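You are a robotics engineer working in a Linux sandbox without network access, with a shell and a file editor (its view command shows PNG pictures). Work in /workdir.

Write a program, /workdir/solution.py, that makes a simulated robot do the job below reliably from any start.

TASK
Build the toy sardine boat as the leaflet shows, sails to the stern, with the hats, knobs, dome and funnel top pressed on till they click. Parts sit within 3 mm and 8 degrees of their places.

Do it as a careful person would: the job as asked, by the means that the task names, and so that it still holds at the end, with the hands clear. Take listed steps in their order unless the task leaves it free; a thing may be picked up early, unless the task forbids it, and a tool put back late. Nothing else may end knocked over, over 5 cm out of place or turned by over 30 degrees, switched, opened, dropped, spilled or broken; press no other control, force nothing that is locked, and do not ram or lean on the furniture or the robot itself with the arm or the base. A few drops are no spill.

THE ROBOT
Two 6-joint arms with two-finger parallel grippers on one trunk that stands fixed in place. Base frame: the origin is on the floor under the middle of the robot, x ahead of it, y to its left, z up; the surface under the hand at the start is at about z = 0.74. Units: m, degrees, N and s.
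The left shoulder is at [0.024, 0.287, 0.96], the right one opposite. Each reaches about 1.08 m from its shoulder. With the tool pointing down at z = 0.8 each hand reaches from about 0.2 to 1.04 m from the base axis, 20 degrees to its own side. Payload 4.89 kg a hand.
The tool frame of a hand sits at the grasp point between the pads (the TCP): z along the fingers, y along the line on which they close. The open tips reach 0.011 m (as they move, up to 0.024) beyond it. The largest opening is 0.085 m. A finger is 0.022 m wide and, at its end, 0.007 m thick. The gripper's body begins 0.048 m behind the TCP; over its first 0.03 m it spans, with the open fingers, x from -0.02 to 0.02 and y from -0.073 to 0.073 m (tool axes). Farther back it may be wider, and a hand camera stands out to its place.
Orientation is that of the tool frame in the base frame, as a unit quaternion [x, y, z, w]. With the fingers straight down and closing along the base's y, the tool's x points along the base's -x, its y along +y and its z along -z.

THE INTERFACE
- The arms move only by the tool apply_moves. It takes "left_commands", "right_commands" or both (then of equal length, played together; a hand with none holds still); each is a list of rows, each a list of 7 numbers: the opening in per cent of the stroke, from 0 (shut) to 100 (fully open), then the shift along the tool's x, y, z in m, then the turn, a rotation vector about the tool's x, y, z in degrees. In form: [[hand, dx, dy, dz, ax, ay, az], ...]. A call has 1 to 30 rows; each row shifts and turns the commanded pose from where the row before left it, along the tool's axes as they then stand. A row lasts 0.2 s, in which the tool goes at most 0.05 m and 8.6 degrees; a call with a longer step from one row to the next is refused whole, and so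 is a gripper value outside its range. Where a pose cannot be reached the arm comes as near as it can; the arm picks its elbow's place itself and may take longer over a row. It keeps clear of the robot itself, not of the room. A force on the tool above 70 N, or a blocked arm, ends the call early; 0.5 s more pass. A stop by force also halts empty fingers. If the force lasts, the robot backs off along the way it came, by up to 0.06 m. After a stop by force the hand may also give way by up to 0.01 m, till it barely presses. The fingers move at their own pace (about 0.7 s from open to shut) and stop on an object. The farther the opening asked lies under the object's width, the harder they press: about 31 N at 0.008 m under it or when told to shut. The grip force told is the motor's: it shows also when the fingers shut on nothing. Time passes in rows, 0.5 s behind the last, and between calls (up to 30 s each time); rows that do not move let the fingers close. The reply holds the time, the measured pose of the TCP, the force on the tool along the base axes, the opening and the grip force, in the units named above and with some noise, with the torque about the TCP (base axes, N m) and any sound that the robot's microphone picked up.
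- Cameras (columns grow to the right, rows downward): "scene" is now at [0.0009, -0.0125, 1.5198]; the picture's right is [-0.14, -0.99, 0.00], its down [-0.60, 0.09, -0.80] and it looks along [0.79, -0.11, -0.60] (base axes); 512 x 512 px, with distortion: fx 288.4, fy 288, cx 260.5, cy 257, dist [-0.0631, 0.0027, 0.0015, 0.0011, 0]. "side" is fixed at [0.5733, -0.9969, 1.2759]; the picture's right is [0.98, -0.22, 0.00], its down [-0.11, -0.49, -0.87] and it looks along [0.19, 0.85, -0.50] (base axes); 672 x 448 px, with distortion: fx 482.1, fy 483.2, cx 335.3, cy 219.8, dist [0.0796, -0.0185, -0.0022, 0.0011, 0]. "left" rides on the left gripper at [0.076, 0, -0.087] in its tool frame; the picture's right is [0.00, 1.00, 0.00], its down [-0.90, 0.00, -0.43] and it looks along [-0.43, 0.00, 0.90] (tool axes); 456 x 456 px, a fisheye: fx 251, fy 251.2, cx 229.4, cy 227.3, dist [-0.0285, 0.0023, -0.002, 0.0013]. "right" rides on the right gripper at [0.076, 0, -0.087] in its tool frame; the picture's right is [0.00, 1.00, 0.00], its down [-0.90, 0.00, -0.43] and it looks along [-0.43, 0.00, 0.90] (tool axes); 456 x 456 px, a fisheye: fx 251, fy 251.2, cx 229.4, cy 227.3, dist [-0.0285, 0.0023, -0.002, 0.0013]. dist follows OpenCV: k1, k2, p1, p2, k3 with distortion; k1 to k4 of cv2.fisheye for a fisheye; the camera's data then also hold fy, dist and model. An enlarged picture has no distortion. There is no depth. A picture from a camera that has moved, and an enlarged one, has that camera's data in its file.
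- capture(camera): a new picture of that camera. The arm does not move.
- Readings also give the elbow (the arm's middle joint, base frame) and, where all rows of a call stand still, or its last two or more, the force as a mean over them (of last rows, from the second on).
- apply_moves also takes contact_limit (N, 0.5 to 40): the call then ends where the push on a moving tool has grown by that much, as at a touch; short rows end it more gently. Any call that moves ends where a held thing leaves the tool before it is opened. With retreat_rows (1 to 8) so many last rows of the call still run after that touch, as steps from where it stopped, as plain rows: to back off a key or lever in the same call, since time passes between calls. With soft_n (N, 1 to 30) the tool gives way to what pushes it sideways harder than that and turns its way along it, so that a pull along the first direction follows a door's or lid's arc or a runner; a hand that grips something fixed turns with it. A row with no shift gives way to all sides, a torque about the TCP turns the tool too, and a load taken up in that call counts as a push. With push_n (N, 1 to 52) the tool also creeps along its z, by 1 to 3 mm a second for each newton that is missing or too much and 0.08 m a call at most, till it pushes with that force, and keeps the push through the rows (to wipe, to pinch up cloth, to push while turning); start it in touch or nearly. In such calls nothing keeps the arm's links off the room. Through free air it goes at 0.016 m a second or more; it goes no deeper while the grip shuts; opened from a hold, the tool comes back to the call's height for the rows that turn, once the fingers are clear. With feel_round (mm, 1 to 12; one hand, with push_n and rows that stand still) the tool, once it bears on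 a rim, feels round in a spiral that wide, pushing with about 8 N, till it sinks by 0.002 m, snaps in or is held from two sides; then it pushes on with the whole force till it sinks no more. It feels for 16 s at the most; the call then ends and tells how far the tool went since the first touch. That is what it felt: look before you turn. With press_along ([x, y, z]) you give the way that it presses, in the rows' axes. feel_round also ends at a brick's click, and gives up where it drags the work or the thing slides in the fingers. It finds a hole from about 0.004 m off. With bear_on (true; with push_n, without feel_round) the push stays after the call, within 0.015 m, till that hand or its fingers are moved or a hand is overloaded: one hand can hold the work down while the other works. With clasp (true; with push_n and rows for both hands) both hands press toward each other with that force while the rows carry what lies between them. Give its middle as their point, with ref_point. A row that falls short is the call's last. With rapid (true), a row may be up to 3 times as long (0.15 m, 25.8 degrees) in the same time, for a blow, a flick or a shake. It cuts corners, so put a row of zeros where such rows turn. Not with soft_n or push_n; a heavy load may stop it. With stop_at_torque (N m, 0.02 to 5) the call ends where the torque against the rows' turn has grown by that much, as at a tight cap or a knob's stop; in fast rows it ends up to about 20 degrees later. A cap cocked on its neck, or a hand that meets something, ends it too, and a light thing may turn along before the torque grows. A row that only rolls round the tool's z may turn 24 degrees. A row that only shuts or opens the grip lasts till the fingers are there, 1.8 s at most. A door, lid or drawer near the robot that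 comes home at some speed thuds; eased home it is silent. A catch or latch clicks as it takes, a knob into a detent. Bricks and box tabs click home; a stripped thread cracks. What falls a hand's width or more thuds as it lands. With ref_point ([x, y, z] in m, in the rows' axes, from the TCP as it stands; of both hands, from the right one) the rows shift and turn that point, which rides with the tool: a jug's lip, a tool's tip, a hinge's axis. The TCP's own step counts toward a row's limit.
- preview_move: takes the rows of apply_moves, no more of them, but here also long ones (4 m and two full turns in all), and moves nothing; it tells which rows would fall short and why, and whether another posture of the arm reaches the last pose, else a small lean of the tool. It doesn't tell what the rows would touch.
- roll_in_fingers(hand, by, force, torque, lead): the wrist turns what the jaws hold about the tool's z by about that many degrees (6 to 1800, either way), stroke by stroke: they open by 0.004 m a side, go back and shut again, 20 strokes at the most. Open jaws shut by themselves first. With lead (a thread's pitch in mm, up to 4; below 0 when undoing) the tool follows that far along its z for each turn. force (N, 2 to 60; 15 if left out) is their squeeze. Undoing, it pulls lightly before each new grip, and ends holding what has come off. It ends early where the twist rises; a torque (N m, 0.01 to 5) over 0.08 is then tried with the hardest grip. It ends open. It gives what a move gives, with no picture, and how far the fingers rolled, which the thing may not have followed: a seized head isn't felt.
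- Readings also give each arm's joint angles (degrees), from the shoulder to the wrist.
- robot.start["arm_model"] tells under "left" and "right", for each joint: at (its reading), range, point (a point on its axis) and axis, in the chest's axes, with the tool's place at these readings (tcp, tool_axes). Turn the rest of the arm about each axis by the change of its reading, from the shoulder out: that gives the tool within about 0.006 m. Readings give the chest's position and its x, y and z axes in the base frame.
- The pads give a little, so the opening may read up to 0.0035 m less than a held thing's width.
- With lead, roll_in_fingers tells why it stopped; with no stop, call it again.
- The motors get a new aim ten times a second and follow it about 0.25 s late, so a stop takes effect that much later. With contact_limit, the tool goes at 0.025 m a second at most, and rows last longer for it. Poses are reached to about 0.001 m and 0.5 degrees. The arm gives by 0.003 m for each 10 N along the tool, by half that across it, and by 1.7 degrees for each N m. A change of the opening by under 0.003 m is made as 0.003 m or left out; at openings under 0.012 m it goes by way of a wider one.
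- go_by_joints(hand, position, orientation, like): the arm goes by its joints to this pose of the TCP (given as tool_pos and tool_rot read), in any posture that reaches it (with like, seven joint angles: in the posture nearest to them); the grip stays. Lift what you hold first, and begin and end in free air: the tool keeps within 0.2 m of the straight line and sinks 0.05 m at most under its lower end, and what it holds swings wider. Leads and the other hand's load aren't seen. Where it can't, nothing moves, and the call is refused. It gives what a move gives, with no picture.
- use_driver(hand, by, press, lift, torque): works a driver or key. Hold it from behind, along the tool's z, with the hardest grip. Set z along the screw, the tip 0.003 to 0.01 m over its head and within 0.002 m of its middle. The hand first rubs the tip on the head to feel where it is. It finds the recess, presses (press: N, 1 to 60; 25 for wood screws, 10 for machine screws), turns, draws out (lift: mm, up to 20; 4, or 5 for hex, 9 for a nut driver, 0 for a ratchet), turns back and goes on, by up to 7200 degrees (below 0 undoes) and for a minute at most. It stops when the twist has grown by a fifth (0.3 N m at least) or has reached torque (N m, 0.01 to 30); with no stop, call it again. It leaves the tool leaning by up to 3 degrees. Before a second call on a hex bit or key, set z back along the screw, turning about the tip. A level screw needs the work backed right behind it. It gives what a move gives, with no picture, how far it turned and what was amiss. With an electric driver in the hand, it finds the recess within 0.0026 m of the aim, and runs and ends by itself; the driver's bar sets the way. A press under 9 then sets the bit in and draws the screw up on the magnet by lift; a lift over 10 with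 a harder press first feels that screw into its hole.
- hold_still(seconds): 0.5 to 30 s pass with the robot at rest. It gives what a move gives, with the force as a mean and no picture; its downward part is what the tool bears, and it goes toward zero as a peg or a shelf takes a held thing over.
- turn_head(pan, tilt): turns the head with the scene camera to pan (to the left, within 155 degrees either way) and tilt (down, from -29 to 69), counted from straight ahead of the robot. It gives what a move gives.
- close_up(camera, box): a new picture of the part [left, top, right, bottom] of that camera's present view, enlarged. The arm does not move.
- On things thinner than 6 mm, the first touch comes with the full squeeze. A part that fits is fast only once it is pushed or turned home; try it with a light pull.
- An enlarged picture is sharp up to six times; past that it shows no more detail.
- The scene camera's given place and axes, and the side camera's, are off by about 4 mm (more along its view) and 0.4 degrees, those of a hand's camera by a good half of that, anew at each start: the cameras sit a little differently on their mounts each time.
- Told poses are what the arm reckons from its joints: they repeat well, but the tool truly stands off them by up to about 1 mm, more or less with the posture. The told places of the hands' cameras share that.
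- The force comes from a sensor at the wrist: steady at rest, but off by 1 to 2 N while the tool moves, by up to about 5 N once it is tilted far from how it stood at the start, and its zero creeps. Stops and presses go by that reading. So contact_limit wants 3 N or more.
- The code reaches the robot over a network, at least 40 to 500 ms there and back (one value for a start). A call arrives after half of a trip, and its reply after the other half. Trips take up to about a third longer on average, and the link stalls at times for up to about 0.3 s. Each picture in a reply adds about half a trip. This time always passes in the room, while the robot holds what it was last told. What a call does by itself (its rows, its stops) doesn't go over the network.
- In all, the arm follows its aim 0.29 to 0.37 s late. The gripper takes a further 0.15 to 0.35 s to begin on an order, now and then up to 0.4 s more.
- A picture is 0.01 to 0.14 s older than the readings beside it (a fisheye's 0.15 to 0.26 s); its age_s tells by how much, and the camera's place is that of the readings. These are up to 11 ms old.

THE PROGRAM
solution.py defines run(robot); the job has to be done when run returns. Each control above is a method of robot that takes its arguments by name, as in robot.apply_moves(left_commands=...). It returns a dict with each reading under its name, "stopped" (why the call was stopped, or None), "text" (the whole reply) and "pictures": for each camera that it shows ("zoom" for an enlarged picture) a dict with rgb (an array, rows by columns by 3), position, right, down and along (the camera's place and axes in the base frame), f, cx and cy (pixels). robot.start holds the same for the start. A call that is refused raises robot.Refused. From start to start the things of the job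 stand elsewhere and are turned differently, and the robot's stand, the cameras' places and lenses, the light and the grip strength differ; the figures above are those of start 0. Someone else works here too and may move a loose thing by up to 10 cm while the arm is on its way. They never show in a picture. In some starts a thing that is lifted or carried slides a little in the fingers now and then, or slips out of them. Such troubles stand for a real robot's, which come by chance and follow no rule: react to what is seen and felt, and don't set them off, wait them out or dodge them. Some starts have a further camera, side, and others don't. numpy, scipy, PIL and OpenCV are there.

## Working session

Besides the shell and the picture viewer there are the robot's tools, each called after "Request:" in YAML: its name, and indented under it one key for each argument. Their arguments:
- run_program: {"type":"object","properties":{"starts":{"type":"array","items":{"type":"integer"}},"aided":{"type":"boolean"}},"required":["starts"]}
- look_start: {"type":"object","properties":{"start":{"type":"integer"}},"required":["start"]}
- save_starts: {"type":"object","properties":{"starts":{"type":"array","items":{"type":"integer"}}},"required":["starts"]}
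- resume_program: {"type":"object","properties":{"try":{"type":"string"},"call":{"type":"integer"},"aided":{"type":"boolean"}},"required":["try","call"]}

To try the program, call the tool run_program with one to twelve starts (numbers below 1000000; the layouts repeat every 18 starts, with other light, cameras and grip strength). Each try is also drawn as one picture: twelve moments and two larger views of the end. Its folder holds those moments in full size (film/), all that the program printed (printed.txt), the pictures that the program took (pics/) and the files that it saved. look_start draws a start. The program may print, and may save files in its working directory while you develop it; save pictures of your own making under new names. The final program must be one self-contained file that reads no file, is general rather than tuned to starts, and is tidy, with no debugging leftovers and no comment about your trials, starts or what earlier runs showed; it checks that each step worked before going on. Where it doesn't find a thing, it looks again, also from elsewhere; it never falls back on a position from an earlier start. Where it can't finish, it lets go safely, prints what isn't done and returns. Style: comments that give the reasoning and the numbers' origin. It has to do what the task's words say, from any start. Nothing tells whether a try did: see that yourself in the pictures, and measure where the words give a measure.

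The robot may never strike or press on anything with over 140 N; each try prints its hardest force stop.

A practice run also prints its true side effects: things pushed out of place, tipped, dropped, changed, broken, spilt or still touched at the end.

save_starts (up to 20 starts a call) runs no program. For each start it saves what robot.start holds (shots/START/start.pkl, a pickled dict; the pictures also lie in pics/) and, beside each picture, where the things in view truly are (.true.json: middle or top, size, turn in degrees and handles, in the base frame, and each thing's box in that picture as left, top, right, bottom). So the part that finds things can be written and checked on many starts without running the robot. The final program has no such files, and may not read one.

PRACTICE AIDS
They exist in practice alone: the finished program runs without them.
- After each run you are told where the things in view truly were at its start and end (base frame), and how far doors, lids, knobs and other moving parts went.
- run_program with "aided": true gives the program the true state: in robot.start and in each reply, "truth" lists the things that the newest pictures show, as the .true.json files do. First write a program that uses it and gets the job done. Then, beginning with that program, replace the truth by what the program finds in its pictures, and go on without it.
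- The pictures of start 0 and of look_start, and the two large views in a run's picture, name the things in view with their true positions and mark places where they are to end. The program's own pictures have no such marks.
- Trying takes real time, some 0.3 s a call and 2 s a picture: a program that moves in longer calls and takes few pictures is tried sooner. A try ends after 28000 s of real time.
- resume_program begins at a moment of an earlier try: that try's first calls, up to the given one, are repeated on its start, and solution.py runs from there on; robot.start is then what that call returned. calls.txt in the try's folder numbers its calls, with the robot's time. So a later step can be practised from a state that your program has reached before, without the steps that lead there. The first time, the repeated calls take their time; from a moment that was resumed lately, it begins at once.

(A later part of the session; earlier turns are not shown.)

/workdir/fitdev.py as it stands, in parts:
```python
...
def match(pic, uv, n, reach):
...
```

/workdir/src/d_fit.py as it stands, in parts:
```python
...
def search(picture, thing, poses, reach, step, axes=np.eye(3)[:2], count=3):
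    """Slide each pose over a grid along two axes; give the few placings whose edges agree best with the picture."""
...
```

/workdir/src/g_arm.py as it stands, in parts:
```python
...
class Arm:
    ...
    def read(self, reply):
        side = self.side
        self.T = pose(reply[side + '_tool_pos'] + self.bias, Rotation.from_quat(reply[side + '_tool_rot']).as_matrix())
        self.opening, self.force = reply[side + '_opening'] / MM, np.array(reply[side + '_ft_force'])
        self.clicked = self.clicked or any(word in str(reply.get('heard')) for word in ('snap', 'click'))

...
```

```bash
cd /workdir; cat src/i_job.py src/z_debug.py
```

```text
# ---------------------------------------------------------------------------
# Handling a part
# ---------------------------------------------------------------------------

CUBE = np.array(list(itertools.product((-1, 1), (-1, 1), (0, 1))))
CLEAR = 0.7  # with this share of its edges found, a fit needs no second opinion


def upright(T):
    return level(*T[:3, 3], yaw_of(T))


class Hands(Bench):
    def visibility(self, arm, thing, T):
        """The share of a thing that other things would leave in view of the camera from a tool pose."""
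        counts = [len(edges_seen(arm.view(things, T), thing, thing.T)[0]) for things in (self.things(), [])]
        return counts[0] / max(counts[1], 30)

    def pictures_of(self, arm, thing):
        """A close-up of a thing, after one of its top if it is tall."""
        P = apply(thing.T, thing.shape.corners())
        views = [P[P[:, 2] > P[:, 2].max() - 0.03], P] if np.ptp(P[:, 2]) > 0.1 else [P]
        return [arm.look((P[:, None] + CUBE[::2] * 8 * MM).reshape(-1, 3), self.things()) for P in views]

    def sight(self, arm, part):
        """Measure a loose part from close by."""
        pictures = self.pictures_of(arm, part)
        if part.holder:
            T, support = locate(pictures, part, (4, 4, 0.7, 2, 2, 4), 8 * MM)
        else:
            T, support = locate(pictures, part, (5, 5, 0.7, 0.05, 0.05, 5), 8 * MM, (-4, 0, 4) if part.period else (0,))
        if support < SURE:
            raise Setback(f'the {part.name} is not where it was')
        part.T = T

    def pick(self, part, transfer):
        arm, grip, twist = self.arms[transfer.side], transfer.grip, level(0, 0, 0, transfer.twist)
        part.T = transfer.pick @ transfer.hold @ inverse(twist)
        arm.jaws = gape(grip, transfer.twist)
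        hovers = [raised(transfer.pick, headroom(part, grip) + 0.02 * k) for k in range(6)]
        hovers = [T for T in hovers if joints(arm.side, T, 3) is not None]
        self.travel(arm, max(hovers, key=lambda T: min(0.8, self.visibility(arm, part, T))))
        self.sight(arm, part)
        tool = part.T @ twist @ inverse(transfer.hold)
        above = raised(tool, headroom(part, grip) - 8 * MM)
        arm.go(straight(arm.aimed, above, 0.02))
        if arm.follow(straight(above, tool, 4 * MM) + [tool], contact_limit=4) and arm.T[2, 3] > tool[2, 3] + 2 * MM:
            arm.go(straight(arm.aimed, above, 0.01))
            raise Setback(f'the fingers met something beside the {part.name}')
        arm.resync()
        arm.set_jaws(0)
        part.T = part.T @ twist
        arm.part, arm.grip, arm.hold = part, grip, inverse(arm.T) @ part.T
        arm.hold[1, 3] -= apply(arm.hold, (0, 0, grip.low * MM))[1]  # the jaws centre it
        if not -3 < arm.opening - grip.width < 2:
            self.release(arm)
            raise Setback(f'the jaws did not close on the {part.name}')
        lifted = raised(upright(part.T) @ inverse(arm.hold), 1 * MM)
        clear = raised(lifted, 0.03 if part.holder else 0.01)
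        arm.go(straight(arm.aimed, lifted, 2 * MM) + straight(lifted, clear, 6 * MM))

    def release(self, arm):
        part, arm.part = arm.part, None
        arm.set_jaws(max(arm.opening, arm.grip.width) + RELEASE)
        arm.resync()
        arm.go(straight(arm.aimed, raised(arm.aimed, headroom(part, arm.grip) - 5 * MM), 0.01))

    def check_hold(self, arm, pictures):
        """Measure how the part sits in the fingers; tell whether it was seen there."""
        part, axes = arm.part, arm.T[:3, :3]
        part.T = arm.T @ arm.hold
        centre = apply(part.T, (0, 0, (arm.grip.low + 3) * MM))
        spread = (1.5, 0.3, 1.5, 1, 2, 3) if part.holder else (1.5, 0.3, 1, 0.4, 1, 0.5)
        T, support = refine(pictures, part, part.T, spread, axes, centre, (4 if part.holder else 1.5) * MM)
        if support < CLEAR:
            # It may have slid between the pads, or swung about the line on which they close.
            swung = [nudged(part.T, np.r_[0, 0, 0, np.radians(a) * axes[:, 1]], centre) for a in range(-30, 31, 3)]
            for begin in search(pictures[-1 if part.holder else 0], part, swung, 0.01, 1 * MM, axes.T[::2]):
                slid, better = refine(pictures, part, begin, (3, 0.3, 3, 0.6, 4, 1), axes, centre, 2 * MM)
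                if better > support + 0.08:
                    T, support = slid, better
        if support > SEEN:
            part.T, arm.hold = T, inverse(arm.T) @ T
        return support > SEEN

    def line_up(self, arm, place):
        """Look at the part in the hand and at where it goes, in the same pictures, so that their errors cancel."""
        part, host, things = arm.part, place.host, self.things()
        mouth = apply(host.T @ place.seat, CUBE * (0.015, 0.015, -min(0.02, place.depth)) + place.depth * UP)
        P = apply(part.T, part.shape.corners())
        pictures = [arm.look(np.vstack([mouth, P[P[:, 2] < part.T[2, 3] + 0.06]]), things)]
        if part.holder:
            pictures.append(arm.look(P, things))
        elif host is self.hull:
            pictures.append(arm.look(apply(host.T, np.r_[place.seat[:2, 3], 0] + CUBE * (0.1, 0.06, 0.02)), things))
        elif host in self.sails:
            pictures.append(arm.look(apply(host.T, host.shape.corners()), things))
        if not self.check_hold(arm, pictures) and host is not BARE_TABLE:
            raise Setback(f'the {part.name} is not seen in the fingers')
        for picture in pictures:
            picture.screens = arm.screens(things)
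        if host is self.hull:
            self.sight_hull(pictures, (2, 2, 0.7, 0.25, 0.25, 0.6), 10 * MM)
        elif host is not BARE_TABLE:
            lean = 1.5 if host in self.sails else 0.7
            T, support = locate(pictures, host, (1.5, 1.5, 0.6, lean, lean, 3), 5 * MM)
            if support < SEEN:
                raise Setback(f'the {host.name} is not where it was')
            host.T = T

    def approach(self, arm, place):
        """The tool's pose over a place, with the part as it is held and turned as suits the arm best; or None."""
        part, relief, G = arm.part, Relief(self.things(arm.part)), inverse(arm.hold)
        # The hold is never quite the planned one, so the limits are eased: the part may
        # be let go 1.5 mm high, or up to 10 mm high if that is only to set it down.
        for drop in (1.5 * MM,) if place.depth else (1.5 * MM, 5 * MM, 10 * MM):
            goal, lift = raised(place.host.T @ landing(place, arm.grip), drop), place.depth + HOVER - drop
            for _, tool in stances(relief, arm.side, part, goal, G, arm.grip.width + RELEASE - 2, lift, leeway=3):
                if route(relief, arm.side, arm.aimed, raised(tool, lift), arm.opening, part, arm.hold):
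                    return raised(tool, lift)
        return None

    def bring(self, arm, place):
        """Carry the part over its place and line it up; give the pose, in the host's frame, at which to let it go."""
        for _ in range(3):
            over = self.approach(arm, place)
            if over is None:
                break
            self.travel(arm, over)
            spot = landing(place, arm.grip)
            spot = spot @ level(0, 0, 0, yaw_of(inverse(place.host.T @ spot) @ over @ arm.hold))
            self.line_up(arm, place)
            # A small correction leaves the planned margins as they are; a large one has to be planned anew.
            change = gap(over, place.host.T @ raised(spot, place.depth + HOVER) @ inverse(arm.hold))
            if norm(change[:3]) < 6 * MM and norm(change[3:]) < np.radians(4):
                return spot
        raise Setback(f'the {arm.part.name}, as it is held, cannot be brought to its place')

    def lower(self, arm, goal, depth, home):
        """Slide the part down its pegs or into its socket, to the tool pose `goal` or until it catches for good.

        Gives the height at which it stopped, and the force reading in free air.
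        """
        arm.settle(raised(goal, depth + 3 * MM))
        zero = arm.force

        def height():
            return arm.T[2, 3] - goal[2, 3]

        for _ in range(3):
            # Slowly through the mouth, where it may catch, and faster from there on.
            slow = np.arange(height() - 1 * MM, max(-1 * MM, depth - 4 * MM), -1.25 * MM)
            fast = np.arange(min(depth - 4 * MM, height() - 1 * MM), -1 * MM, -3 * MM)
            arm.follow([raised(arm.aimed, h - height()) for h in (*slow, *fast, -1 * MM, -1 * MM)], contact_limit=5)
            caught = height()
            if caught < home or not depth:
                break
            # Pegs and sockets are chamfered: leant on lightly, a part that has caught shows the way in.
            arm.press(zero, (5, 7, 8, 8), 2 * MM)
            if height() > caught - 1 * MM:
                break
        return height(), zero

    def put(self, arm, place):
        part = arm.part
        snaps = part.clicks and place is part.place
        home = place.depth - 3 * MM if snaps else 2 * MM  # a cap is pressed the rest of the way
        # The hull slides at 3 N, so a part that misses is lifted and tried 1.5 mm aside, never rubbed about.
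        for miss in [np.zeros(3)] * 2 + [turn('z', angle) @ (1.5 * MM, 0, 0) for angle in (0, 180, 60, 240, 120, 300)]:
            spot = self.bring(arm, place)
            arm.clicked = False
            height, zero = self.lower(arm, place.host.T @ shifted(spot, miss) @ inverse(arm.hold), place.depth, home)
            if height < home or not place.depth:
                break
            arm.go(straight(arm.aimed, raised(arm.aimed, place.depth + HOVER - height), 5 * MM))
        else:
            raise Setback(f'the {part.name} does not go on')
        if snaps:
            arm.press(zero, (9, 13, 17, 21, 25), height + 1 * MM)
        part.T = place.host.T @ place.seat @ level(0, 0, 0, yaw_of(inverse(landing(place, arm.grip)) @ spot))
        part.placed = place is part.place
        if part.holder and not part.placed:
            other = next(sail for sail in self.sails if sail.holder is place.host)
            part.holder, other.holder = other.holder, part.holder
        self.release(arm)
        if part.placed:
            self.make_sure(arm, part)

    def make_sure(self, arm, part):
        """See that a part sits on its seat, and press it home if it stands proud or has not clicked."""
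        seat = part.T
        for last in (False, False, True):
            if part.clicks and arm.clicked:
                return
            T, support = locate(self.pictures_of(arm, part), part, (0.7, 0.7, 2, 2, 2, 3), 4 * MM)
            # One view tells the height to about 1 mm and the tilt to about 1.5 degrees.
            if not part.clicks and support > SEEN and abs(T[2, 3] - seat[2, 3]) < 2.5 * MM and tilt_of(T) < 5:
                return
            if last or support < LIKELY:
                break
            self.press_on_top(arm, part, (12, 20, 27, 34, 41, 48, 52, 52) if part.clicks else (6, 9))
        part.placed = False
        raise Setback(f'the {part.name} is not home')

    def press_on_top(self, arm, part, forces):
        """Press a part down with the shut fingertips: held between the pads, it would slide at about 20 N."""
        top = part.shape.corners()[:, 2].max() / MM
        relief = Relief(self.things(part))
        ways = cheapest_first([(abs(pitch) / 10, grip_pose(heading, pitch, 0, top, touch=True))
                               for pitch in PITCHES for heading in ((0, 90) if part.period else (0,))],
                              lambda G: itertools.islice(stances(relief, arm.side, part, part.T, G, 12, 0.015), 1))
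        for _, tool in itertools.islice(ways, 1):
            arm.jaws = 0
            self.travel(arm, raised(tool, 0.015))
            arm.settle(raised(tool, 9 * MM))
            zero = arm.force
            arm.follow(straight(arm.aimed, raised(arm.aimed, -12 * MM), 1.5 * MM), contact_limit=4)
            arm.press(zero, forces, 8 * MM)
            arm.go(straight(arm.aimed, raised(tool, 0.015), 5 * MM))
            arm.set_jaws(arm.grip.width + PLAY)


# ---------------------------------------------------------------------------
# Building the boat
# ---------------------------------------------------------------------------

AWKWARD = 6.5  # above this cost, a transfer is worth splitting into two easy ones
PATIENCE = 6  # setbacks with one part before giving up


def standing(part, place):
    """A stand-in for the part as it will be at a place."""
    stand_in = copy.copy(part)
    stand_in.T = place.host.T @ place.seat
    return stand_in


class Job(Hands):
    def stopovers(self, part, things):
        """Places where a part could wait to be gripped anew, the handiest first."""
        if part.holder:
            taken = [sail.holder for sail in self.sails if sail is not part and not sail.placed]
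            return [Place(sail.holder, level(0, 0, PLATE, yaw), 20 * MM) for sail in self.sails for yaw in (0, 180)
                    if sail.holder not in taken and sail.holder.T is not None]
        goal = self.hull.T @ part.place.seat if part.place.host is self.hull else self.hull.T
        spots = np.stack(np.meshgrid(np.arange(0.5, 0.85, 0.02), np.arange(-0.7, 0.7, 0.02)), axis=-1).reshape(-1, 2)
        spots = spots[depth_in(self.top, spots) > 0.035]
        feet = np.vstack([apply(thing.T, thing.shape.edges[::4, :3])[:, :2] for thing in things])
        free = np.array([norm(feet - spot).min() for spot in spots]) - norm(part.shape.corners()[:, :2]).max()
        # Room for the fingers counts most; then nearness to both shoulders and to the part's place.
        cost = -np.minimum(free, 0.05) * 10 + spots[:, 0] + 0.5 * np.abs(spots[:, 1] - goal[1, 3] / 2)
        chosen = []
        for spot in spots[free > 0.02][np.argsort(cost[free > 0.02])]:
            if len(chosen) < 5 and all(norm(spot - other) > 0.08 for other in chosen):
                chosen.append(spot)
        return [Place(BARE_TABLE, level(x, y, TABLE, yaw), 0) for x, y in chosen for yaw in range(0, part.period or 1, 30)]

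    def relay(self, part, place, now, then, limit=np.inf):
        """The stopover and the transfer to it, among the things `now`, that lets the part go on among those `then`."""
        stops, now, then, best = self.stopovers(part, now), Relief(now), Relief(then), None
        for stop in stops if within_reach(part, now) else ():
            first = direct(part, part.T, stop, now)
            onward = first and first[0] < limit and direct(part, stop.host.T @ stop.seat, place, then)
            if onward and onward[0] < limit:
                best, limit = (stop, first[1]), max(first[0], onward[0]) - 0.5
                if limit < 3:
                    break
        return best

    def carry(self, part, place, transfer):
        self.pick(part, transfer)
        self.put(self.arms[transfer.side], place)

    def fetch(self, part, place, stand_ins):
        """Bring a part to where it can go on from among the stand-ins; first turn a sail away if that is in the way."""
        options = [(None, None)] + [(sail, stop) for sail in self.loose() if sail.holder and sail is not part
                                    and sail.T is not None for stop in self.stopovers(sail, [])]
        for sail, stop in options:
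            turned = {sail: standing(sail, stop)} if sail else {}
            now = [turned.get(thing, thing) for thing in self.things(part)]
            aside = sail and direct(sail, sail.T, stop, Relief(self.things(sail)))
            move = (aside or not sail) and self.relay(part, place, now, [stand_ins.get(t, t) for t in now])
            if move:
                if sail:
                    self.carry(sail, stop, aside[1])
                return self.carry(part, *move)

    def fetch_early(self):
        """Go through the build in thought, and fetch now what the growing boat would put out of reach."""
        aboard = {}
        for part in self.parts:
            place = part.place._replace(host=aboard.get(part.place.host, part.place.host))
            then = [aboard.get(thing, thing) for thing in self.things(part)]
            if not (part.placed or part.T is None or direct(part, part.T, place, Relief(then))
                    or self.relay(part, place, then, then)):
                self.fetch(part, place, aboard)
            aboard[part] = standing(part, place)

    def advance(self, part):
        """Take a part to its place, or to a stopover on the way there."""
        if part.T is None:
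            raise Setback(f'the {part.name} is not to be seen')
        things = self.things(part)
        cost, transfer = direct(part, part.T, part.place, Relief(things)) or (np.inf, None)
        split = cost > AWKWARD and self.relay(part, part.place, things, things, cost - 1)
        if not split and transfer is None:
            raise Setback(f'no grip takes the {part.name} to its place')
        self.carry(part, *(split or (part.place, transfer)))

    def empty_hands(self):
        """After a setback, set down what is still held, so that it can be taken anew."""
        for arm in self.arms.values():
            if arm.part:
                arm.read(self.robot.hold_still(seconds=1))  # empty jaws need this long to shut
                arm.grip = arm.grip._replace(width=arm.opening, tilt=0)
            if arm.part and arm.opening < 2:
                arm.part.T, arm.part = None, None
            if arm.part:
                stops = self.stopovers(arm.part, self.things(arm.part))
                stop = next((stop for stop in stops if self.approach(arm, stop) is not None), None)
                if stop is None:
                    raise Setback(f'there is nowhere to set the {arm.part.name} down')
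                self.put(arm, stop)

    def build(self):
        setbacks, in_doubt = collections.Counter(), True
        self.calibrate()
        for part in self.parts:
            while not part.placed and setbacks[part] < PATIENCE:
                try:
                    if in_doubt:
                        self.empty_hands()
                        self.survey()
                        self.fetch_early()
                        in_doubt = False
                    self.advance(part)
                except Setback as setback:
                    print(f'Setback: {setback}.')
                    setbacks[part] += 1
                    in_doubt = True
            if not part.placed:
                break
        self.empty_hands()
        self.park(*self.arms.values())


def run(robot):
    Job(robot).build()


# ======== development only ========
import pickle, time, traceback
from PIL import Image
np.set_printoptions(precision=1, suppress=True, linewidth=200)
D6 = np.array([1e3, 1e3, 1e3, 57.296, 57.296, 57.296])
DBG = dict(calls=0, n=0, log=[], depth=0, last=None)
def say(*a):
    DBG['log'].append(' '.join(str(x) for x in a))
def flush():
    open('log.txt', 'w').write('\n'.join(DBG['log']) + '\n')
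def draw(pictures, thing, T, tag):
    ims = []
    for pic in pictures:
        im = pic.rgb.copy()
        for p in edges_seen(pic, thing, T)[1]:
            cv2.circle(im, tuple(np.round(p * 16).astype(int)), 10, (255, 0, 255), -1, cv2.LINE_AA, 4)
        ims.append(im)
    h = max(i.shape[0] for i in ims)
    DBG['n'] += 1
    Image.fromarray(np.hstack([np.pad(i, ((0, h - len(i)), (0, 0), (0, 0))) for i in ims])).save(f"f{DBG['n']:03d}.jpg", quality=88)
    pickle.dump(dict(pics=[dict(rgb=cv2.imencode('.png', p.rgb)[1], f=p.f, centre=p.centre, T=p.T, told=p.told, screens=[(t.name, S) for t, S in p.screens]) for p in pictures], name=thing.name, T=T, prior=thing.T), open(f"f{DBG['n']:03d}.pkl", 'wb'))
    return f"f{DBG['n']:03d}"
def wrap_fit(name):
    inner = globals()[name]
    def outer(pictures, thing, *a, **k):
        DBG['depth'] += 1
        try: T, s = inner(pictures, thing, *a, **k)
        finally: DBG['depth'] -= 1
        if not DBG['depth']:
            say(f'   {name} {thing.name} s={s:.2f} d=', gap(thing.T, T) * D6, draw(pictures, thing, T, name))
        return T, s
    globals()[name] = outer
def quiet(owner, name):
    inner = getattr(owner, name) if owner else globals()[name]
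    def outer(*a, **k):
        DBG['depth'] += 1
        try: return inner(*a, **k)
        finally: DBG['depth'] -= 1
    setattr(owner, name, outer) if owner else globals().__setitem__(name, outer)
wrap_fit('refine'); wrap_fit('locate')
quiet(Scan, 'candidates'); quiet(Bench, 'find_leaflet'); quiet(Bench, 'find_sails'); quiet(None, 'mount_error')
def after(owner, name, f, before=None):
    inner = getattr(owner, name)
    def outer(self, *a, **k):
        if before: before(self, *a, **k)
        r = inner(self, *a, **k)
        if f: f(self, r, *a, **k)
        return r
    setattr(owner, name, outer)
after(Arm, 'calibrate', lambda s, r: say('calib', s.side, round(r, 2), gap(np.eye(4), s.correction) * D6))
def _found(s, r, picture, scores):
    im = picture.rgb.copy()
    for t in s.things():
        for p in edges_seen(picture, t, t.T)[1]:
            cv2.circle(im, tuple(np.round(p * 16).astype(int)), 8, (255, 0, 255), -1, cv2.LINE_AA, 4)
    DBG['n'] += 1
    Image.fromarray(im).save(f"f{DBG['n']:03d}.jpg")
    say('found', f"f{DBG['n']:03d}", *[f"{p.name}:{scores.get(p, 0):.2f}" for p in s.loose() if scores.get(p, 0) < 0.65])
after(Bench, 'find_parts', _found)
after(Bench, 'survey', lambda s, r: say('survey', *[f'{t.name}={t.T[0,3]*1e3:.0f},{t.T[1,3]*1e3:.0f},{yaw_of(t.T):.0f}' for t in s.things()]))
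def _pick(s, part, t):
    say(f' pick {part.name} {t.side} {tuple(t.grip)[1:]} tw {t.twist} pitch {-np.degrees(np.arcsin(t.pick[2,0])):.0f} at', part.T[:3, 3] * 1e3, 'call', DBG['calls'])
after(Hands, 'pick', None, _pick)
def _state(s, part):
    flush()
    keep = s.robot
    s.robot = None
    state = dict(T={t.name: t.T for t in s.things()}, placed=[p.name for p in s.aboard()], holders=[p.holder.name for p in s.sails], head=s.head_correction, top=s.top,
                 arms={k: (a.bias, a.correction, a.aimed, a.jaws) for k, a in s.arms.items()})
    s.robot = keep
    pickle.dump(state, open(f"state{DBG['calls']}.pkl", 'wb'))
    say(f"== {part.name} call {DBG['calls']} t={time.time() - DBG['t0']:.0f}")
after(Job, 'advance', None, _state)
_init = Setback.__init__
def _setback(s, *a):
    _init(s, *a); say('SETBACK', *a, 'call', DBG['calls']); flush()
Setback.__init__ = _setback
def _follow(s, r, path, **k):
    if k or r or DBG.get('press') or not s.jaws and len(path) == 2:
        say(f'     {s.side[0]} n={len(path)} {list(k.values()) or ""} {'stop' if r else ''} z={s.T[2,3]*1e3:.1f} short', (s.T[:3, 3] - path[-1][:3, 3]) * 1e3, 'F', s.force, f'open {s.opening:.1f}', *DBG['extra'])
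after(Arm, 'follow', _follow)
after(Arm, 'press', lambda s, r, *a: DBG.update(press=0), lambda s, *a: DBG.update(press=1))
after(Hands, 'put', None, lambda s, arm, place: say(' put on', place.host.name, 'call', DBG['calls']))
class Spy:
    def __init__(s, robot): s._r = robot
    def __getattr__(s, n):
        v = getattr(s._r, n)
        if not callable(v) or n == 'Refused': return v
        def call(**k):
            DBG['calls'] += 1
            r = v(**k)
            DBG['extra'] = [l[:100] for l in r['text'].split('\n') if l.split(':')[0] not in r and 'joints allow' not in l and l.strip() and 'stopped in row' not in l]
            DBG['extra'] += [f'{k}={r[k]}' for k in r if 'sound' in k or 'hear' in k]
            if DBG['extra'] and n == 'apply_moves' and 'contact_limit' not in k and not DBG.get('press'): say('     !', DBG['extra'])
            if r.get('stopped') and 'force on the tool changed' not in r['stopped']: say('     STOP', r['stopped'], 'call', DBG['calls'], 'open', r['left_opening'], r['right_opening'], r['left_tool_pos'], r['right_tool_pos'])
            return r
        return call
def _resume(spy):
    import base64
    S = pickle.loads(base64.b64decode(STATE))
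    spy.start = spy.hold_still(seconds=0.5)
    def load(s):
        by = {p.holder.name: p.holder for p in s.sails}
        for p, n in zip(s.sails, S.get('holders', by)): p.holder = by[n]
        for t in [s.hull, s.leaflet, *s.parts, *by.values()]: t.T = S['T'].get(t.name)
        for p in s.parts: p.placed = p.name in S['placed']
        s.head_correction, s.top = S['head'], S['top']
        for k, a in s.arms.items():
            a.bias, a.correction, a.aimed, a.jaws = S['arms'][k]; a.read(spy.start)
        def once(): del s.survey
        def once2(): del s.fetch_early
        s.survey, s.fetch_early = once, once2
    Bench.calibrate = load
STATE = None
_run = run
def run(robot):
    DBG['t0'] = time.time()
    try:
        spy = Spy(robot)
        if STATE: _resume(spy)
        _run(spy)
    except Exception as e:
        say(traceback.format_exc()); print('EXC', repr(e))
    say('end', DBG['calls'], round(time.time() - DBG['t0']))
    flush()
```

```bash
cd /workdir; cat stats1.py; python3 stats1.py 019 2>&1 | tail -40; cat dev.py | head -70; cat feas2.py
```

```text
import sys,glob,re,collections
for d in sorted(glob.glob(f'/workdir/runs/{sys.argv[1]}*')):
    L=open(d+'/log.txt').read().split('\n'); out=[]; cur=None
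    for l in L:
        if l.startswith('== '): cur=[l[3:l.index(' call')],0,0,'']; out.append(cur)
        elif cur and l.startswith(' pick'): cur[3]=re.search(r'pitch (-?\d+)',l)[1]
        elif cur and '[5]' in l:
            cur[1]+=1
        elif cur and l.startswith('   locate boat') : cur[2]+=1
    print(d[-3:],'; '.join(f'{n} p{p} lowers={a} looks={b}' for n,a,b,p in out if a>1))
200 deckhand p45 lowers=2 looks=1; main sail p-15 lowers=16 looks=8
201 
202 wheelhouse p15 lowers=2 looks=1; funnel p15 lowers=2 looks=1; funnel top p15 lowers=2 looks=1; green lamp p0 lowers=2 looks=1; red lamp p0 lowers=2 looks=1
203 funnel p15 lowers=2 looks=1; deckhand p25 lowers=2 looks=1
204 skipper p15 lowers=2 looks=1; deckhand p0 lowers=2 looks=1
205 funnel p15 lowers=2 looks=2; funnel p15 lowers=2 looks=1; funnel top p15 lowers=2 looks=1; skipper p35 lowers=2 looks=1; deckhand p15 lowers=2 looks=1
206 deckhand p35 lowers=2 looks=1
207 deckhand p25 lowers=2 looks=1
208 red lamp p35 lowers=2 looks=1; deckhand p25 lowers=2 looks=1
209 funnel p15 lowers=3 looks=3
210 funnel p25 lowers=2 looks=2; funnel p25 lowers=2 looks=1; skipper p15 lowers=2 looks=1; deckhand p35 lowers=2 looks=1
211 deckhand p-0 lowers=2 looks=1; mizzen sail p-0 lowers=11 looks=8; main sail p24 lowers=4 looks=3
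import glob as _g
for _f in sorted(_g.glob('/workdir/src/[a-y]_*.py')): exec(compile(open(_f).read(),_f,'exec'))
from PIL import Image
import pickle, json, time, sys
np.set_printoptions(precision=2,suppress=True,linewidth=170)
def sheet(ims,cols,out='/workdir/v/a.png'):
    h=max(i.shape[0] for i in ims); w=max(i.shape[1] for i in ims)
    W=np.zeros((h*((len(ims)+cols-1)//cols),w*cols,3),np.uint8)
    for k,i in enumerate(ims): W[k//cols*h:k//cols*h+i.shape[0],k%cols*w:k%cols*w+i.shape[1]]=i
    Image.fromarray(W).save(out)
NAMES={'boat cabin':'cabin','boat wheelhouse':'wheelhouse','wheelhouse roof':'roof','boat funnel':'funnel','red boat lamp':'red lamp','green boat lamp':'green lamp','boat lifebuoy':'lifebuoy','toy skipper':'skipper','toy deckhand':'deckhand'}
def truth(s):
    th={}
    for f in _g.glob(f'/workdir/shots/{s%18}/pics/*.true.json'):
        for t in json.load(open(f))['things']: th[(t['name'],tuple(t['centre']))]=t
    hull=Thing('hull',HULL,'wood',360); parts=kit(hull); by={p.name:p for p in parts}; blocks=['aft sardine block','fore sardine block']
    for t in th.values():
        n=NAMES.get(t['name'],t['name']); T=level(*t['centre'][:2],TABLE,t['yaw'])
        if n=='boat hull': hull.T=shifted(T,(0,0,.042)); continue
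        if n=='sardine block': n=blocks.pop(0)
        p=by[n]
        if p.holder: p.holder.T=T@pose((0.0243 if 'miz' in n else .0502,0,0)); T=shifted(p.holder.T,(0,0,PLATE))
        p.T=T
    return hull,parts
def overlay(pic,items,k=1):
    im=cv2.resize(pic.rgb,None,fx=k,fy=k,interpolation=cv2.INTER_CUBIC)
    for j,(thing,T) in enumerate(items):
        P,uv,n=edges_seen(pic,thing,T)
        for p in uv: cv2.circle(im,tuple(np.round(((p+0.5)*k-0.5)*16).astype(int)),12,((255,0,255),(0,255,255),(0,255,0))[j%3],-1,cv2.LINE_AA,4)
    return im
D6=np.array([1e3,1e3,1e3,57.296,57.296,57.296])
def load_state(path):
    S=pickle.load(open(path,'rb')); b=Job.__new__(Job); b.arms={}; b.hull,b.leaflet=Thing('hull',HULL,'wood',360),Thing('leaflet',LEAFLET,None); b.parts=kit(b.hull); b.sails=[p for p in b.parts if p.holder]
    for t in [b.hull,b.leaflet,*b.parts,*(s.holder for s in b.sails)]: t.T=S['T'].get(t.name) if 'T' in S else S.get(t.name)
    for p in b.parts: p.placed=p.name in S.get('placed',())
    b.top=S['top']; b.by={p.name:p for p in b.parts}; return b
def load_fit(run,n):
    D=pickle.load(open(_g.glob(f'/workdir/runs/{run}*')[0]+f'/f{n:03d}.pkl','rb')); pics=[]
    for d in D['pics']:
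        p=Picture.__new__(Picture); p.rgb=cv2.imdecode(d['rgb'],1); p.size=np.array(p.rgb.shape[1::-1]); p.f,p.centre,p.T,p.told=d['f'],d['centre'],d['T'],d['told']; p.lens=p.k=p.lab=None; p.directions={}; p.screens=[]; p.named=d['screens']; pics.append(p)
    return pics,D
exec(open('dev.py').read())
import os
t=time.time()
for s in map(int,sys.argv[1:]):
    if os.path.exists(f'v/lay{s}.pkl'): b=load_state(f'v/lay{s}.pkl')
    else:
        hull,parts=truth(s); D={t.name:t.T for t in [hull,*parts,*(p.holder for p in parts if p.holder)]}; D['top']=square((.9,hull.T[1,3]),(.27,.6)); pickle.dump(D,open(f'/tmp/s{s}.pkl','wb')); b=load_state(f'/tmp/s{s}.pkl')
    out=[]
    def carry(p,place,x):
        p.T=place.host.T@place.seat; p.placed=place is p.place; pitch=np.degrees(np.arccos(-inverse(x.hold)[2,2]))
        if not p.placed or x.grip.tilt or pitch>40: out.append(f'{p.name[:7]}:{x.side[0]}{pitch:.0f}'+(f't{x.grip.tilt}' if x.grip.tilt else '')+(f'w{x.twist}' if x.twist else '')+('' if p.placed else f'>{p.T[0,3]:.2f},{p.T[1,3]:.2f}'))
    b.carry=carry
    b.fetch_early(); out.append(f'|{time.time()-t:.0f}|')
    for p in b.parts:
        try:
            if p.T is None: p.T=p.place.host.T@p.place.seat; p.placed=True; continue
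            for k in range(3):
                if not p.placed: b.advance(p)
            if not p.placed: out.append('LOOP')
        except Setback: out.append(p.name.upper()); p.T=p.place.host.T@p.place.seat; p.placed=True
    print(s,*out,round(time.time()-t),flush=True); t=time.time()
```

```bash
cd /workdir; sed -n '/== red hat/,/== mizzen/p' runs/019_start201/log.txt; sed -n '/== mizzen/,/== main/p' runs/019_start201/log.txt | head -40; ls runs/019_start200/pics | tail -30 | tr '\n' ' '
```

```text
== red hat call 281 t=1390
 pick red hat left (0, 17.6, 2.5, 0, 0) tw 0 pitch -0 at [780.3 -90.3 740. ] call 281
   locate red hat s=0.75 d= [-0.7  0.   0.6 -0.   0.   0.1] f062
     l n=5 [4]  z=767.8 short [0.5 0.3 0.3] F [0.6 0.5 0. ] open 27.2
     l n=2   z=768.0 short [0.5 0.3 0.5] F [1.  0.3 0.1] open 17.7
 put on deckhand call 290
   refine red hat s=0.74 d= [0.2 0.  0.3 0.  0.  0. ] f063
   locate deckhand s=0.82 d= [ 0.1  0.1  0.1 -0.2  0.1 -0.2] f064
     l n=9 [5]  z=852.7 short [-0.3 -0.2  1.8] F [0.6 0.2 2.8] open 17.7
     l n=3   z=851.4 short [ 0.3 -0.2  3.1] F [0.4 0.2 5. ] open 17.7 heard=snap
     l n=3   z=851.7 short [0.  0.1 0.3] F [0.5 0.1 0.1] open 17.7
== mizzen sail call 298 t=1436
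== mizzen sail call 298 t=1436
 pick mizzen sail left (180, 10, 105, 0, 0) tw 0 pitch -1 at [799.  339.4 752.1] call 298
   locate mizzen sail s=0.75 d= [-0.7 -0.6  0.7 -0.3  0.3 -0. ] f065
     l n=11 [4]  z=882.2 short [ 0.4  0.1 -0.1] F [0.4 0.2 0.1] open 20.4
     l n=2   z=882.1 short [ 0.4  0.1 -0.2] F [ 0.3 -0.1  0.1] open 10.0
 put on hull call 305
   refine mizzen sail s=0.84 d= [ 0.5  0.  -2.6  0.2 -0.3 -0. ] f066
   locate boat s=0.92 d= [ 0.1 -0.6 -0.5 -0.1  0.3  0.3] f067
     l n=13 [5]  z=914.7 short [ 0.4 -0.1  1.6] F [0.3 0.2 3. ] open 10.0
   locate mizzen sail s=0.91 d= [-0.  -0.4 -0.1 -1.7 -0.1 -0. ] f068
== main sail call 314 t=1472
698_zoom.json 698_zoom.png 699_zoom.json 699_zoom.png 700_zoom.json 700_zoom.png 701_zoom.json 701_zoom.png 702_zoom.json 702_zoom.png 703_zoom.json 703_zoom.png 705_scene.json 705_scene.png 706_zoom.json 706_zoom.png 707_zoom.json 707_zoom.png 708_zoom.json 708_zoom.png 709_zoom.json 709_zoom.png 710_zoom.json 710_zoom.png 711_zoom.json 711_zoom.png 712_zoom.json 712_zoom.png 713_zoom.json 713_zoom.png 
```

```bash
cd /workdir; cat > stats3.py <<'E'
import sys,glob,re,collections
import numpy as np
rows=collections.defaultdict(list)
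for d in sorted(glob.glob(f'/workdir/runs/{sys.argv[1]}*')):
    L=open(d+'/log.txt').read().split('\n'); cur=None
    for l in L:
        if l.startswith(' pick'):
            cur=dict(name=re.match(r' pick (.*?) (left|right)',l)[1],run=d[-3:],pitch=re.search(r'pitch (-?\d+)',l)[1],stops=[],z0=float(l[l.index('at [')+4:l.index(']',l.index('at ['))].split()[2])); rows[cur['name']].append(cur)
        elif not cur: continue
        elif l.startswith(' put on'): cur['on']=l[8:l.index(' call')]
        elif 'locate '+cur['name'] in l and 'sight' not in cur: cur['sight']=l[l.index('d=')+3:l.index(']')+1]
        elif 'n=2   z=' in l and 'zp' not in cur: cur['zp']=float(re.search(r'z=([\d.]+)',l)[1])
        elif 'refine '+cur['name'] in l and 'hold' not in cur: cur['hold']=l[l.index('d=')+3:l.index(']')+1]
        elif '[5]' in l: cur['stops'].append((float(re.search(r'z=([\d.]+)',l)[1]),round(float(l[l.index('short [')+7:l.index(']',l.index('short ['))].split()[2])-1,1)))
for n in sys.argv[2:]:
    for c in rows[n]:
        print(n,c['run'],c['pitch'],c.get('on'),'sight',c.get('sight'),'hold',c.get('hold'),[(round(z-c['zp']+c['z0']-782,1),h) for z,h in c['stops'][:3]])
E
python3 stats3.py 019 'mizzen sail' 'main sail' deckhand funnel | cut -c1-190
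```

```text
mizzen sail 200 24 hull sight [ 0.   0.3 -0.1  0.1  0.1  0.2] hold [-0.  -0.2  0.8 -0.7 -0.  -0.4] [(0.0, -0.2)]
mizzen sail 201 -1 hull sight [-0.7 -0.6  0.7 -0.3  0.3 -0. ] hold [ 0.5  0.  -2.6  0.2 -0.3 -0. ] [(2.7, 0.6)]
mizzen sail 202 -1 hull sight [-3.7 -3.   0.1  0.2  0.3  0.1] hold [-0.   0.8  0.3  0.7 -0.   5.3] [(0.4, 0.0)]
mizzen sail 203 15 hull sight [-1.   0.5  0.4  0.4  0.1 -0.6] hold [ 1.1  0.5 -0.2  0.2 -0.4  0.5] [(0.1, -0.9)]
mizzen sail 204 -1 hull sight [-1.7 -0.   0.3  0.2  0.1  0. ] hold [ 0.1  0.   1.5  0.4 -0.1  0.7] [(0.1, 1.5)]
mizzen sail 205 35 hull sight [ 0.5 -0.6 -0.2 -0.2  0.5 -0.1] hold [-1.  -0.3  0.3 -0.3  0.2 -0.4] [(-0.9, -0.4)]
mizzen sail 206 -0 hull sight [-0.3  0.4 -0.1 -0.5  1.  -0.2] hold [-0.3  0.3  0.7  0.3  0.2 -0.8] [(-0.2, 0.7)]
mizzen sail 208 15 hull sight [ 0.4  0.4 -0.4  0.1  0.1 -0.1] hold [-0.1 -0.1  0.  -0.   0.1 -0.2] [(0.2, -0.1)]
mizzen sail 210 25 hull sight [-1.2  0.8 -0.6 -0.   0.3 -0.1] hold [ 0.3 -0.5  0.1 -0.3  0.1  0.2] [(-0.2, -0.1)]
mizzen sail 211 -0 hull sight [ 0.1  0.5  0.7 -0.3  0.3 -0.2] hold [ 0.3 -0.1  1.5  0.3 -0.2 -0.2] [(-0.2, 2.5), (-0.5, 2.4), (-0.7, 2.9)]
main sail 200 -1 main sail's holder sight [ 0.3  0.7  0.5 -0.1  0.1 -0.1] hold [ 0.4  0.2  0.5  0.1  0.1 -0. ] [(-30.1, 1.5)]
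main sail 200 -15 mizzen sail's holder sight [ 3.2 -1.3  0.6 -0.2 -2.4  0.3] hold [ 0.   1.8 -0.5  0.6 -0.  -0.1] [(18.8, 18.4), (19.4, 18.8), (19.3, 17.8)]
main sail 201 23 hull sight [-0.4  1.4 -0.1 -0.1  0.   0.2] hold [ 0.  -0.6  1.8  1.   0.   0.6] [(0.1, 2.0)]
main sail 202 14 hull sight [-0.1 -0.7  0.1  0.1  0.3  0.2] hold [ 0.4 -1.   1.7  0.6 -0.2 -0.1] [(0.2, 0.6)]
main sail 203 25 hull sight [ 0.3  0.7 -0.1 -0.   0.2  0. ] hold [ 0.2  0.3  0.6  0.1 -0.1 -0.1] [(-0.6, 0.2)]
main sail 204 15 hull sight [-0.6 -2.8  1.2  0.1  0.   0.1] hold [-1.3 -0.5  0.1 -0.2  0.4 -0.1] [(0.2, 0.2)]
main sail 205 33 main sail's holder sight [ 0.3 -0.4  0.  -0.  -0.  -0.2] hold [ 0.3 -0.2  0.2 -0.  -0.   0. ] [(-30.3, 0.2)]
main sail 205 55 hull sight [ 0.3 -0.2 -0.1  0.8  1.3 -0.8] hold [-0.3 -0.3 -0.  -0.3  0.   0. ] [(-0.4, -0.1)]
main sail 206 34 hull sight [-0.  -1.1 -0.7 -0.   0.3  0.2] hold [-0.3  0.5  0.8  1.3  0.   0.1] [(-0.7, 0.3)]
main sail 208 25 hull sight [-0.7 -0.8  0.3  0.1  0.1  0.3] hold [-0.3 -0.5  0.1 -0.1  0.1 -0.1] [(-0.2, 0.0)]
main sail 210 24 hull sight [-0.6 -0.1 -0.1  0.  -0.2  0. ] hold [-0.4 -0.1  0.5 -0.  -0.1 -0.1] [(-0.4, -0.2)]
main sail 211 24 hull sight [ 0.   1.2 -0.1  0.4  0.7 -0. ] hold [ 0.  -0.1  1.9  1.3  0.   0.7] [(15.8, 17.7), (5.3, 7.1), (4.3, 5.9)]
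deckhand 200 45 hull sight [1.  0.6 0.3 0.  0.  0.9] hold [ 0.9 -0.3 -0.1 -0.   0.7  0. ] [(6.6, 6.8), (0.0, 0.1)]
deckhand 201 -45 hull sight [-1.2  0.4 -0.3 -0.  -0.  -0.8] hold [-0.   0.3  0.2 -0.1 -0.3 -0.1] [(0.7, -0.5)]
deckhand 202 0 table sight [-0.4 -1.1  0.5  0.  -0.  -2.9] hold [ 0.3  0.1  0.1  0.3 -0.6  0. ] [(-42.0, 1.1)]
deckhand 202 -0 hull sight [-0.5 -1.5  0.1  0.  -0.   0.4] hold [ 0.6  0.5 -0.6  0.3 -0.3  0. ] [(0.2, 0.3)]
deckhand 203 25 hull sight [-0.1 -0.4  0.   0.  -0.  -2.9] hold [ 0.3 -1.7 -0.4 -0.4  0.2  0.1] [(7.0, 6.7), (0.8, 0.1)]
deckhand 204 0 hull sight [-0.7 -0.5  0.2  0.  -0.  -0.8] hold [ 0.4  0.4 -0.2  0.4 -0.5  0. ] [(5.8, 6.5), (-0.4, 0.0)]
deckhand 205 15 hull sight [-0.8  0.1  0.4  0.   0.   1.6] hold [ 0.7  0.6 -0.6  0.4 -0.5  0. ] [(5.3, 4.7), (1.0, 1.4)]
deckhand 206 35 hull sight [-0.1 -0.  -0.2 -0.   0.  -3.4] hold [ 0.  -0.8  0.2 -0.5 -0.1 -0. ] [(6.6, 6.4), (-0.2, -0.2)]
deckhand 207 25 hull sight [ 0.6  0.4 -0.7 -0.   0.  -1.1] hold [ 0.6 -1.  -0.2 -0.4 -0.3  0.1] [(6.0, 5.2), (-0.3, -1.0)]
deckhand 208 15 table sight [-0.  -0.7  0.3 -0.  -0.   1.2] hold [ 0.9  0.5  0.1  0.4 -0.6  0. ] [(-42.3, 0.3)]
deckhand 208 25 hull sight [-0.8 -0.5 -0.2 -0.  -0.   1.8] hold [ 0.4 -1.8 -0.5 -0.3  0.   0. ] [(5.5, 5.7), (-0.5, -0.7)]
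deckhand 210 0 table sight [-0.6  0.1  0.1 -0.  -0.  -0.3] hold [ 0.1  0.1 -0.1  0.3 -0.6 -0. ] [(-42.2, 0.4)]
deckhand 210 35 hull sight [-0.2  0.5 -0.5 -0.  -0.  -2.3] hold [ 1.1 -0.7  0.  -0.2 -0.2  0. ] [(5.7, 6.2), (-0.5, -0.3)]
deckhand 211 -0 table sight [-0.   1.  -0.1  0.   0.  -0.2] hold [ 0.3  0.2  0.   0.3 -0.7 -0. ] [(-42.1, 0.3)]
deckhand 211 -0 hull sight [-0.1 -0.9 -0.6 -0.  -0.   0.3] hold [ 0.3  0.3 -0.2  0.4 -0.3 -0. ] [(5.8, 5.6), (0.0, -0.4)]
funnel 200 0 hull sight [ 0.4  0.  -0.2  0.  -0.   0.2] hold [ 0.9 -0.2 -1.9  0.4  1.5  0. ] [(55.2, -0.4)]
funnel 201 0 hull sight [ 0.1 -0.  -0.2 -0.  -0.  -0.3] hold [ 1.  -0.  -1.7 -0.   1.8 -0. ] [(55.4, -0.9)]
funnel 202 15 hull sight [-2.2 -4.3 -0.8  0.   0.   2.5] hold [ 2.7 -0.8 -0.6  0.3  1.4  0. ] [(85.9, 31.0), (53.7, -0.9)]
funnel 203 15 hull sight [-0.  -0.6 -0.3  0.   0.   0.3] hold [ 1.3 -0.4 -0.2  0.4  0.5 -0. ] [(84.2, 30.6), (53.6, -0.3)]
funnel 204 0 hull sight [-1.1  0.5 -0.2  0.  -0.   0.3] hold [ 0.3  0.9 -0.8  0.7 -0.3  0. ] [(54.8, -0.7)]
funnel 205 15 table sight [ 0.9 -0.8 -0.7  0.   0.  -0.5] hold [ 1.1 -0.8 -0.4  0.6  1.1  0. ] [(77.1, 23.1), (-40.1, -0.4)]
funnel 205 15 hull sight [ 0.5 -0.4 -1.   0.   0.  -0.6] hold [ 1.  -0.7 -0.4  0.3  1.2  0.1] [(82.7, 28.3), (53.8, -0.5)]
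funnel 206 0 hull sight [ 0.7  0.8 -0.6 -0.  -0.   0.7] hold [ 1.2 -0.1 -2.2  0.2  2.   0. ] [(55.5, -1.0)]
funnel 207 0 hull sight [ 0.4  0.5 -1.1 -0.  -0.   0.8] hold [ 1.   0.  -1.1 -0.1 -0.7  0. ] [(54.8, -0.6)]
funnel 208 15 hull sight [ 0.5  0.9 -0.8 -0.   0.  -0.1] hold [ 1.2 -0.4 -0.8 -0.1  1.1  0.1] [(53.5, -1.0)]
funnel 209 15 hull sight [ 1.   0.2 -0.9 -0.   0.   0.1] hold [ 1.5 -0.4 -0.9  0.5  1.1 -0. ] [(76.7, 21.8), (84.0, 29.1), (54.1, -0.9)]
funnel 210 25 table sight [-1.   0.8 -0.7 -0.  -0.  -0.5] hold [ 1.6 -0.5 -0.5  0.5  0.9 -0. ] [(78.5, 25.7), (-41.3, -0.7)]
funnel 210 25 hull sight [-1.1  1.1 -1.  -0.  -0.  -0.4] hold [ 2.2 -0.6 -0.6  0.6  1.1 -0. ] [(86.1, 31.9), (54.0, -0.3)]
funnel 211 0 hull sight [ 0.3  0.6 -1.2 -0.  -0.   0.1] hold [ 1.1 -0.3 -0.9 -0.2 -0.5 -0. ] [(55.0, -0.4)]
```

```bash
cd /workdir; for s in 200 203 204 206 207 208 210 211; do echo $s $(grep -m1 '^survey' runs/019_start$s/log.txt | cut -d' ' -f2); awk '/== deckhand/{b=""} {b=b"\n"$0} /== white hat/{print b; exit}' runs/019_start$s/log.txt | sed -n '/put on hull/,$p' | grep -v '^==' | cut -c1-120; done | head -90
```

```text
200 hull=905,232,92
 put on hull call 255
   refine deckhand s=0.80 d= [ 0.9 -0.3 -0.1 -0.   0.7  0. ] f059
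   locate boat s=0.79 d= [ 0.5  1.9  0.   0.  -0.3 -0.2] f060
     r n=10 [5] stop z=824.5 short [ 1.  -0.1  7.8] F [ 0.9  0.1 -1.4] open 21.6
     r n=2   z=824.5 short [-0.8  0.4  1.6] F [ 0.5 -1.7  0.9] open 21.6
     r n=2   z=824.0 short [-0.9  0.5  2.6] F [-0.7 -1.4  2.5] open 21.6
     r n=2   z=818.8 short [-1.1  0.8 -1.5] F [-0.1 -1.3 -2. ] open 21.6
     r n=3   z=819.2 short [-0.1  0.   0.4] F [ 1.3 -2.5 -0.5] open 21.6
     r n=3 [5]  z=817.9 short [-0.4 -0.3  1.1] F [ 1.8 -2.5 -0.4] open 21.6
   locate deckhand s=0.90 d= [ 0.4  0.3 -0.3 -0.  -0.2 -0.9] f061
203 hull=930,43,-94
 put on hull call 234
   refine deckhand s=0.81 d= [ 0.3 -1.7 -0.4 -0.4  0.2  0.1] f053
   locate boat s=0.73 d= [-0.1  0.2  0.   0.2 -0.1 -0.1] f054
     l n=10 [5] stop z=824.7 short [ 0.2 -0.9  7.7] F [ 0.4 -1.7  0.5] open 21.6
     l n=2   z=824.4 short [-0.1  0.3  1.5] F [ 0.3 -1.9  3.3] open 21.6
     l n=2   z=824.1 short [-0.2  0.2  2.6] F [ 0.2 -2.5  4.2] open 21.6
     l n=2   z=820.1 short [-0.3  0.9  0.2] F [ 0.1 -1.2  0. ] open 21.6
     l n=3   z=820.2 short [0.  0.1 0.1] F [ 0.2 -3.9  0.1] open 21.6
     l n=3 [5]  z=818.5 short [-0.1  0.2  1.1] F [ 0.2 -3.7  1. ] open 21.6
   locate deckhand s=0.88 d= [ 0.1  0.3 -0.1 -0.3  0.2 -1.1] f055
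204 hull=894,76,-91
 put on hull call 226
   refine deckhand s=0.78 d= [ 0.4  0.4 -0.2  0.4 -0.5  0. ] f054
   locate boat s=0.71 d= [ 0.1 -0.2 -0.5  0.2  0.2  0.2] f055
     l n=10 [5] stop z=822.4 short [ 0.6 -0.2  7.5] F [0.5 0.1 0.4] open 21.3
     l n=3   z=820.0 short [-0.   0.1 -0.2] F [ 0.8 -0.3  0.2] open 21.3
     l n=3   z=820.1 short [0.  0.  0.1] F [ 0.8 -0.1  0.4] open 21.3
     l n=4 [5]  z=816.2 short [-0.1  0.   1. ] F [-0.3 -0.2  3.9] open 21.3
   locate deckhand s=0.79 d= [ 0.2  0.   0.7  0.3 -0.1  0.6] f056
206 hull=901,122,-94
 put on hull call 217
   refine deckhand s=0.67 d= [ 0.  -0.8  0.2 -0.5 -0.1 -0. ] f057
   refine deckhand s=0.59 d= [ 0.1 -1.1 -2.3 10.6 -0.7 -0. ] f058
   refine deckhand s=0.52 d= [ 0.  -1.4 -1.6  6.5 -0.4  0. ] f059
   refine deckhand s=0.67 d= [ 0.  -0.9  0.2 -0.6 -0.1 -0. ] f060
   locate boat s=0.68 d= [ 0.  -0.   0.2  0.   0.1  0. ] f061
     l n=9 [5] stop z=825.5 short [ 0.1 -0.5  7.4] F [-1.3 -2.1  1.1] open 21.9
     l n=3   z=825.6 short [0.1 0.9 2. ] F [-2.  -2.7  4.3] open 21.9
     l n=2   z=824.2 short [0.4 0.4 2. ] F [-1.6 -2.4  5.2] open 21.9
     l n=2   z=820.5 short [-0.2  1.2 -0.2] F [-1.1 -1.5  0.6] open 21.9
     l n=3   z=820.6 short [0.1 0.2 0.1] F [-0.7 -4.   1.5] open 21.9
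     l n=3 [5]  z=818.7 short [0.4 0.2 0.8] F [-1.1 -4.2  2.4] open 21.9
   locate deckhand s=0.85 d= [-0.3  0.3  0.4 -0.5  0.  -0.1] f062
207 hull=914,72,-73
 put on hull call 265
   refine deckhand s=0.76 d= [ 0.6 -1.  -0.2 -0.4 -0.3  0.1] f063
   locate boat s=0.75 d= [0.3 1.  0.2 0.1 0.2 0.3] f064
     l n=9 [5] stop z=823.9 short [ 1.3 -0.5  6.2] F [ 0.2 -0.8  0.1] open 21.6
     l n=3   z=822.2 short [-1.1 -0.   0.4] F [ 1.4 -1.3  0.9] open 21.6
     l n=3   z=818.7 short [-0.6  0.7 -0.4] F [-0.5 -0.5  0.5] open 21.6
     l n=3   z=818.5 short [-0.9 -0.4 -0.2] F [ 0.7 -0.8 -0.1] open 21.6
     l n=3 [5]  z=817.6 short [-1.  0. -0.] F [ 1.  -2.8  1.4] open 21.6
   locate deckhand s=0.86 d= [ 0.2  0.2  0.3 -0.5 -0.2 -0.7] f065
208 hull=942,-3,-90
 put on hull call 261
   refine deckhand s=0.84 d= [ 0.4 -1.8 -0.5 -0.3  0.   0. ] f056
   locate boat s=0.80 d= [-0.5  0.4 -0.7  0.2 -0.4 -0.2] f057
     l n=10 [5] stop z=823.6 short [ 0.9 -1.4  6.7] F [ 0.8 -0.7  1. ] open 21.7
     l n=2   z=823.8 short [-0.3  0.8  2. ] F [-0.2 -0.8  3.8] open 21.7
     l n=2   z=823.6 short [-0.2  1.2  3.2] F [-1.2 -0.7  5.4] open 21.7
     l n=2   z=819.3 short [-0.9  1.   0.1] F [ 0.2  0.1 -0.2] open 21.7
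     l n=3   z=819.3 short [-0.5  0.5  0. ] F [ 2.5 -1.9 -0.1] open 21.7
     l n=3 [5]  z=817.6 short [-0.3  1.   0.3] F [ 1.5 -2.3  1.3] open 21.7
   locate deckhand s=0.87 d= [-0.6  0.2  0.3 -0.3 -0.  -1.1] f058
210 hull=980,-16,-93
 put on hull call 279
   refine deckhand s=0.81 d= [ 1.1 -0.7  0.  -0.2 -0.2  0. ] f059
   locate boat s=0.77 d= [-0.1 -0.  -0.7  0.4 -0.2  0.3] f060
     l n=10 [5] stop z=823.9 short [ 0.5 -0.4  7.2] F [ 1.7  1.7 -0.5] open 21.7
     l n=2   z=823.7 short [-0.6  0.2  1.4] F [2.1 1.4 0.5] open 21.7
     l n=3   z=820.5 short [-0.4  0.7  0.2] F [ 0.6  1.8 -1.7] open 21.7
     l n=3   z=820.7 short [0.  0.  0.2] F [ 0.4  1.9 -1.6] open 21.7
     l n=3 [5]  z=817.7 short [-0.9  0.4  0.7] F [0.5 1.7 0.8] open 21.7
   locate deckhand s=0.87 d= [-0.2  0.3 -0.2 -0.2 -0.1 -1. ] f061
211 hull=875,76,-88
 put on hull call 291
   refine deckhand s=0.86 d= [ 0.3  0.3 -0.2  0.4 -0.3 -0. ] f066
   locate boat s=0.73 d= [-0.1 -1.1  1.1 -0.1  0.3  0.2] f067
     l n=10 [5] stop z=822.5 short [0.6 0.4 6.6] F [1.4 1.5 1.8] open 21.9
     l n=2   z=822.6 short [ 0.  -0.2  1.6] F [1.3 3.9 3.3] open 21.9
     l n=2   z=819.2 short [-0.5 -0.7 -0.1] F [2.6 3.3 0.1] open 21.9
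     l n=3   z=819.2 short [ 0.  -0.1  0. ] F [1.1 4.8 0.5] open 21.9
     l n=3 [5]  z=816.7 short [ 0.2 -0.3  0.6] F [1.7 4.4 2.4] open 21.9
   locate deckhand s=0.83 d= [ 0.1 -0.3 -0.3  0.3 -0.1 -0.3] f068
```

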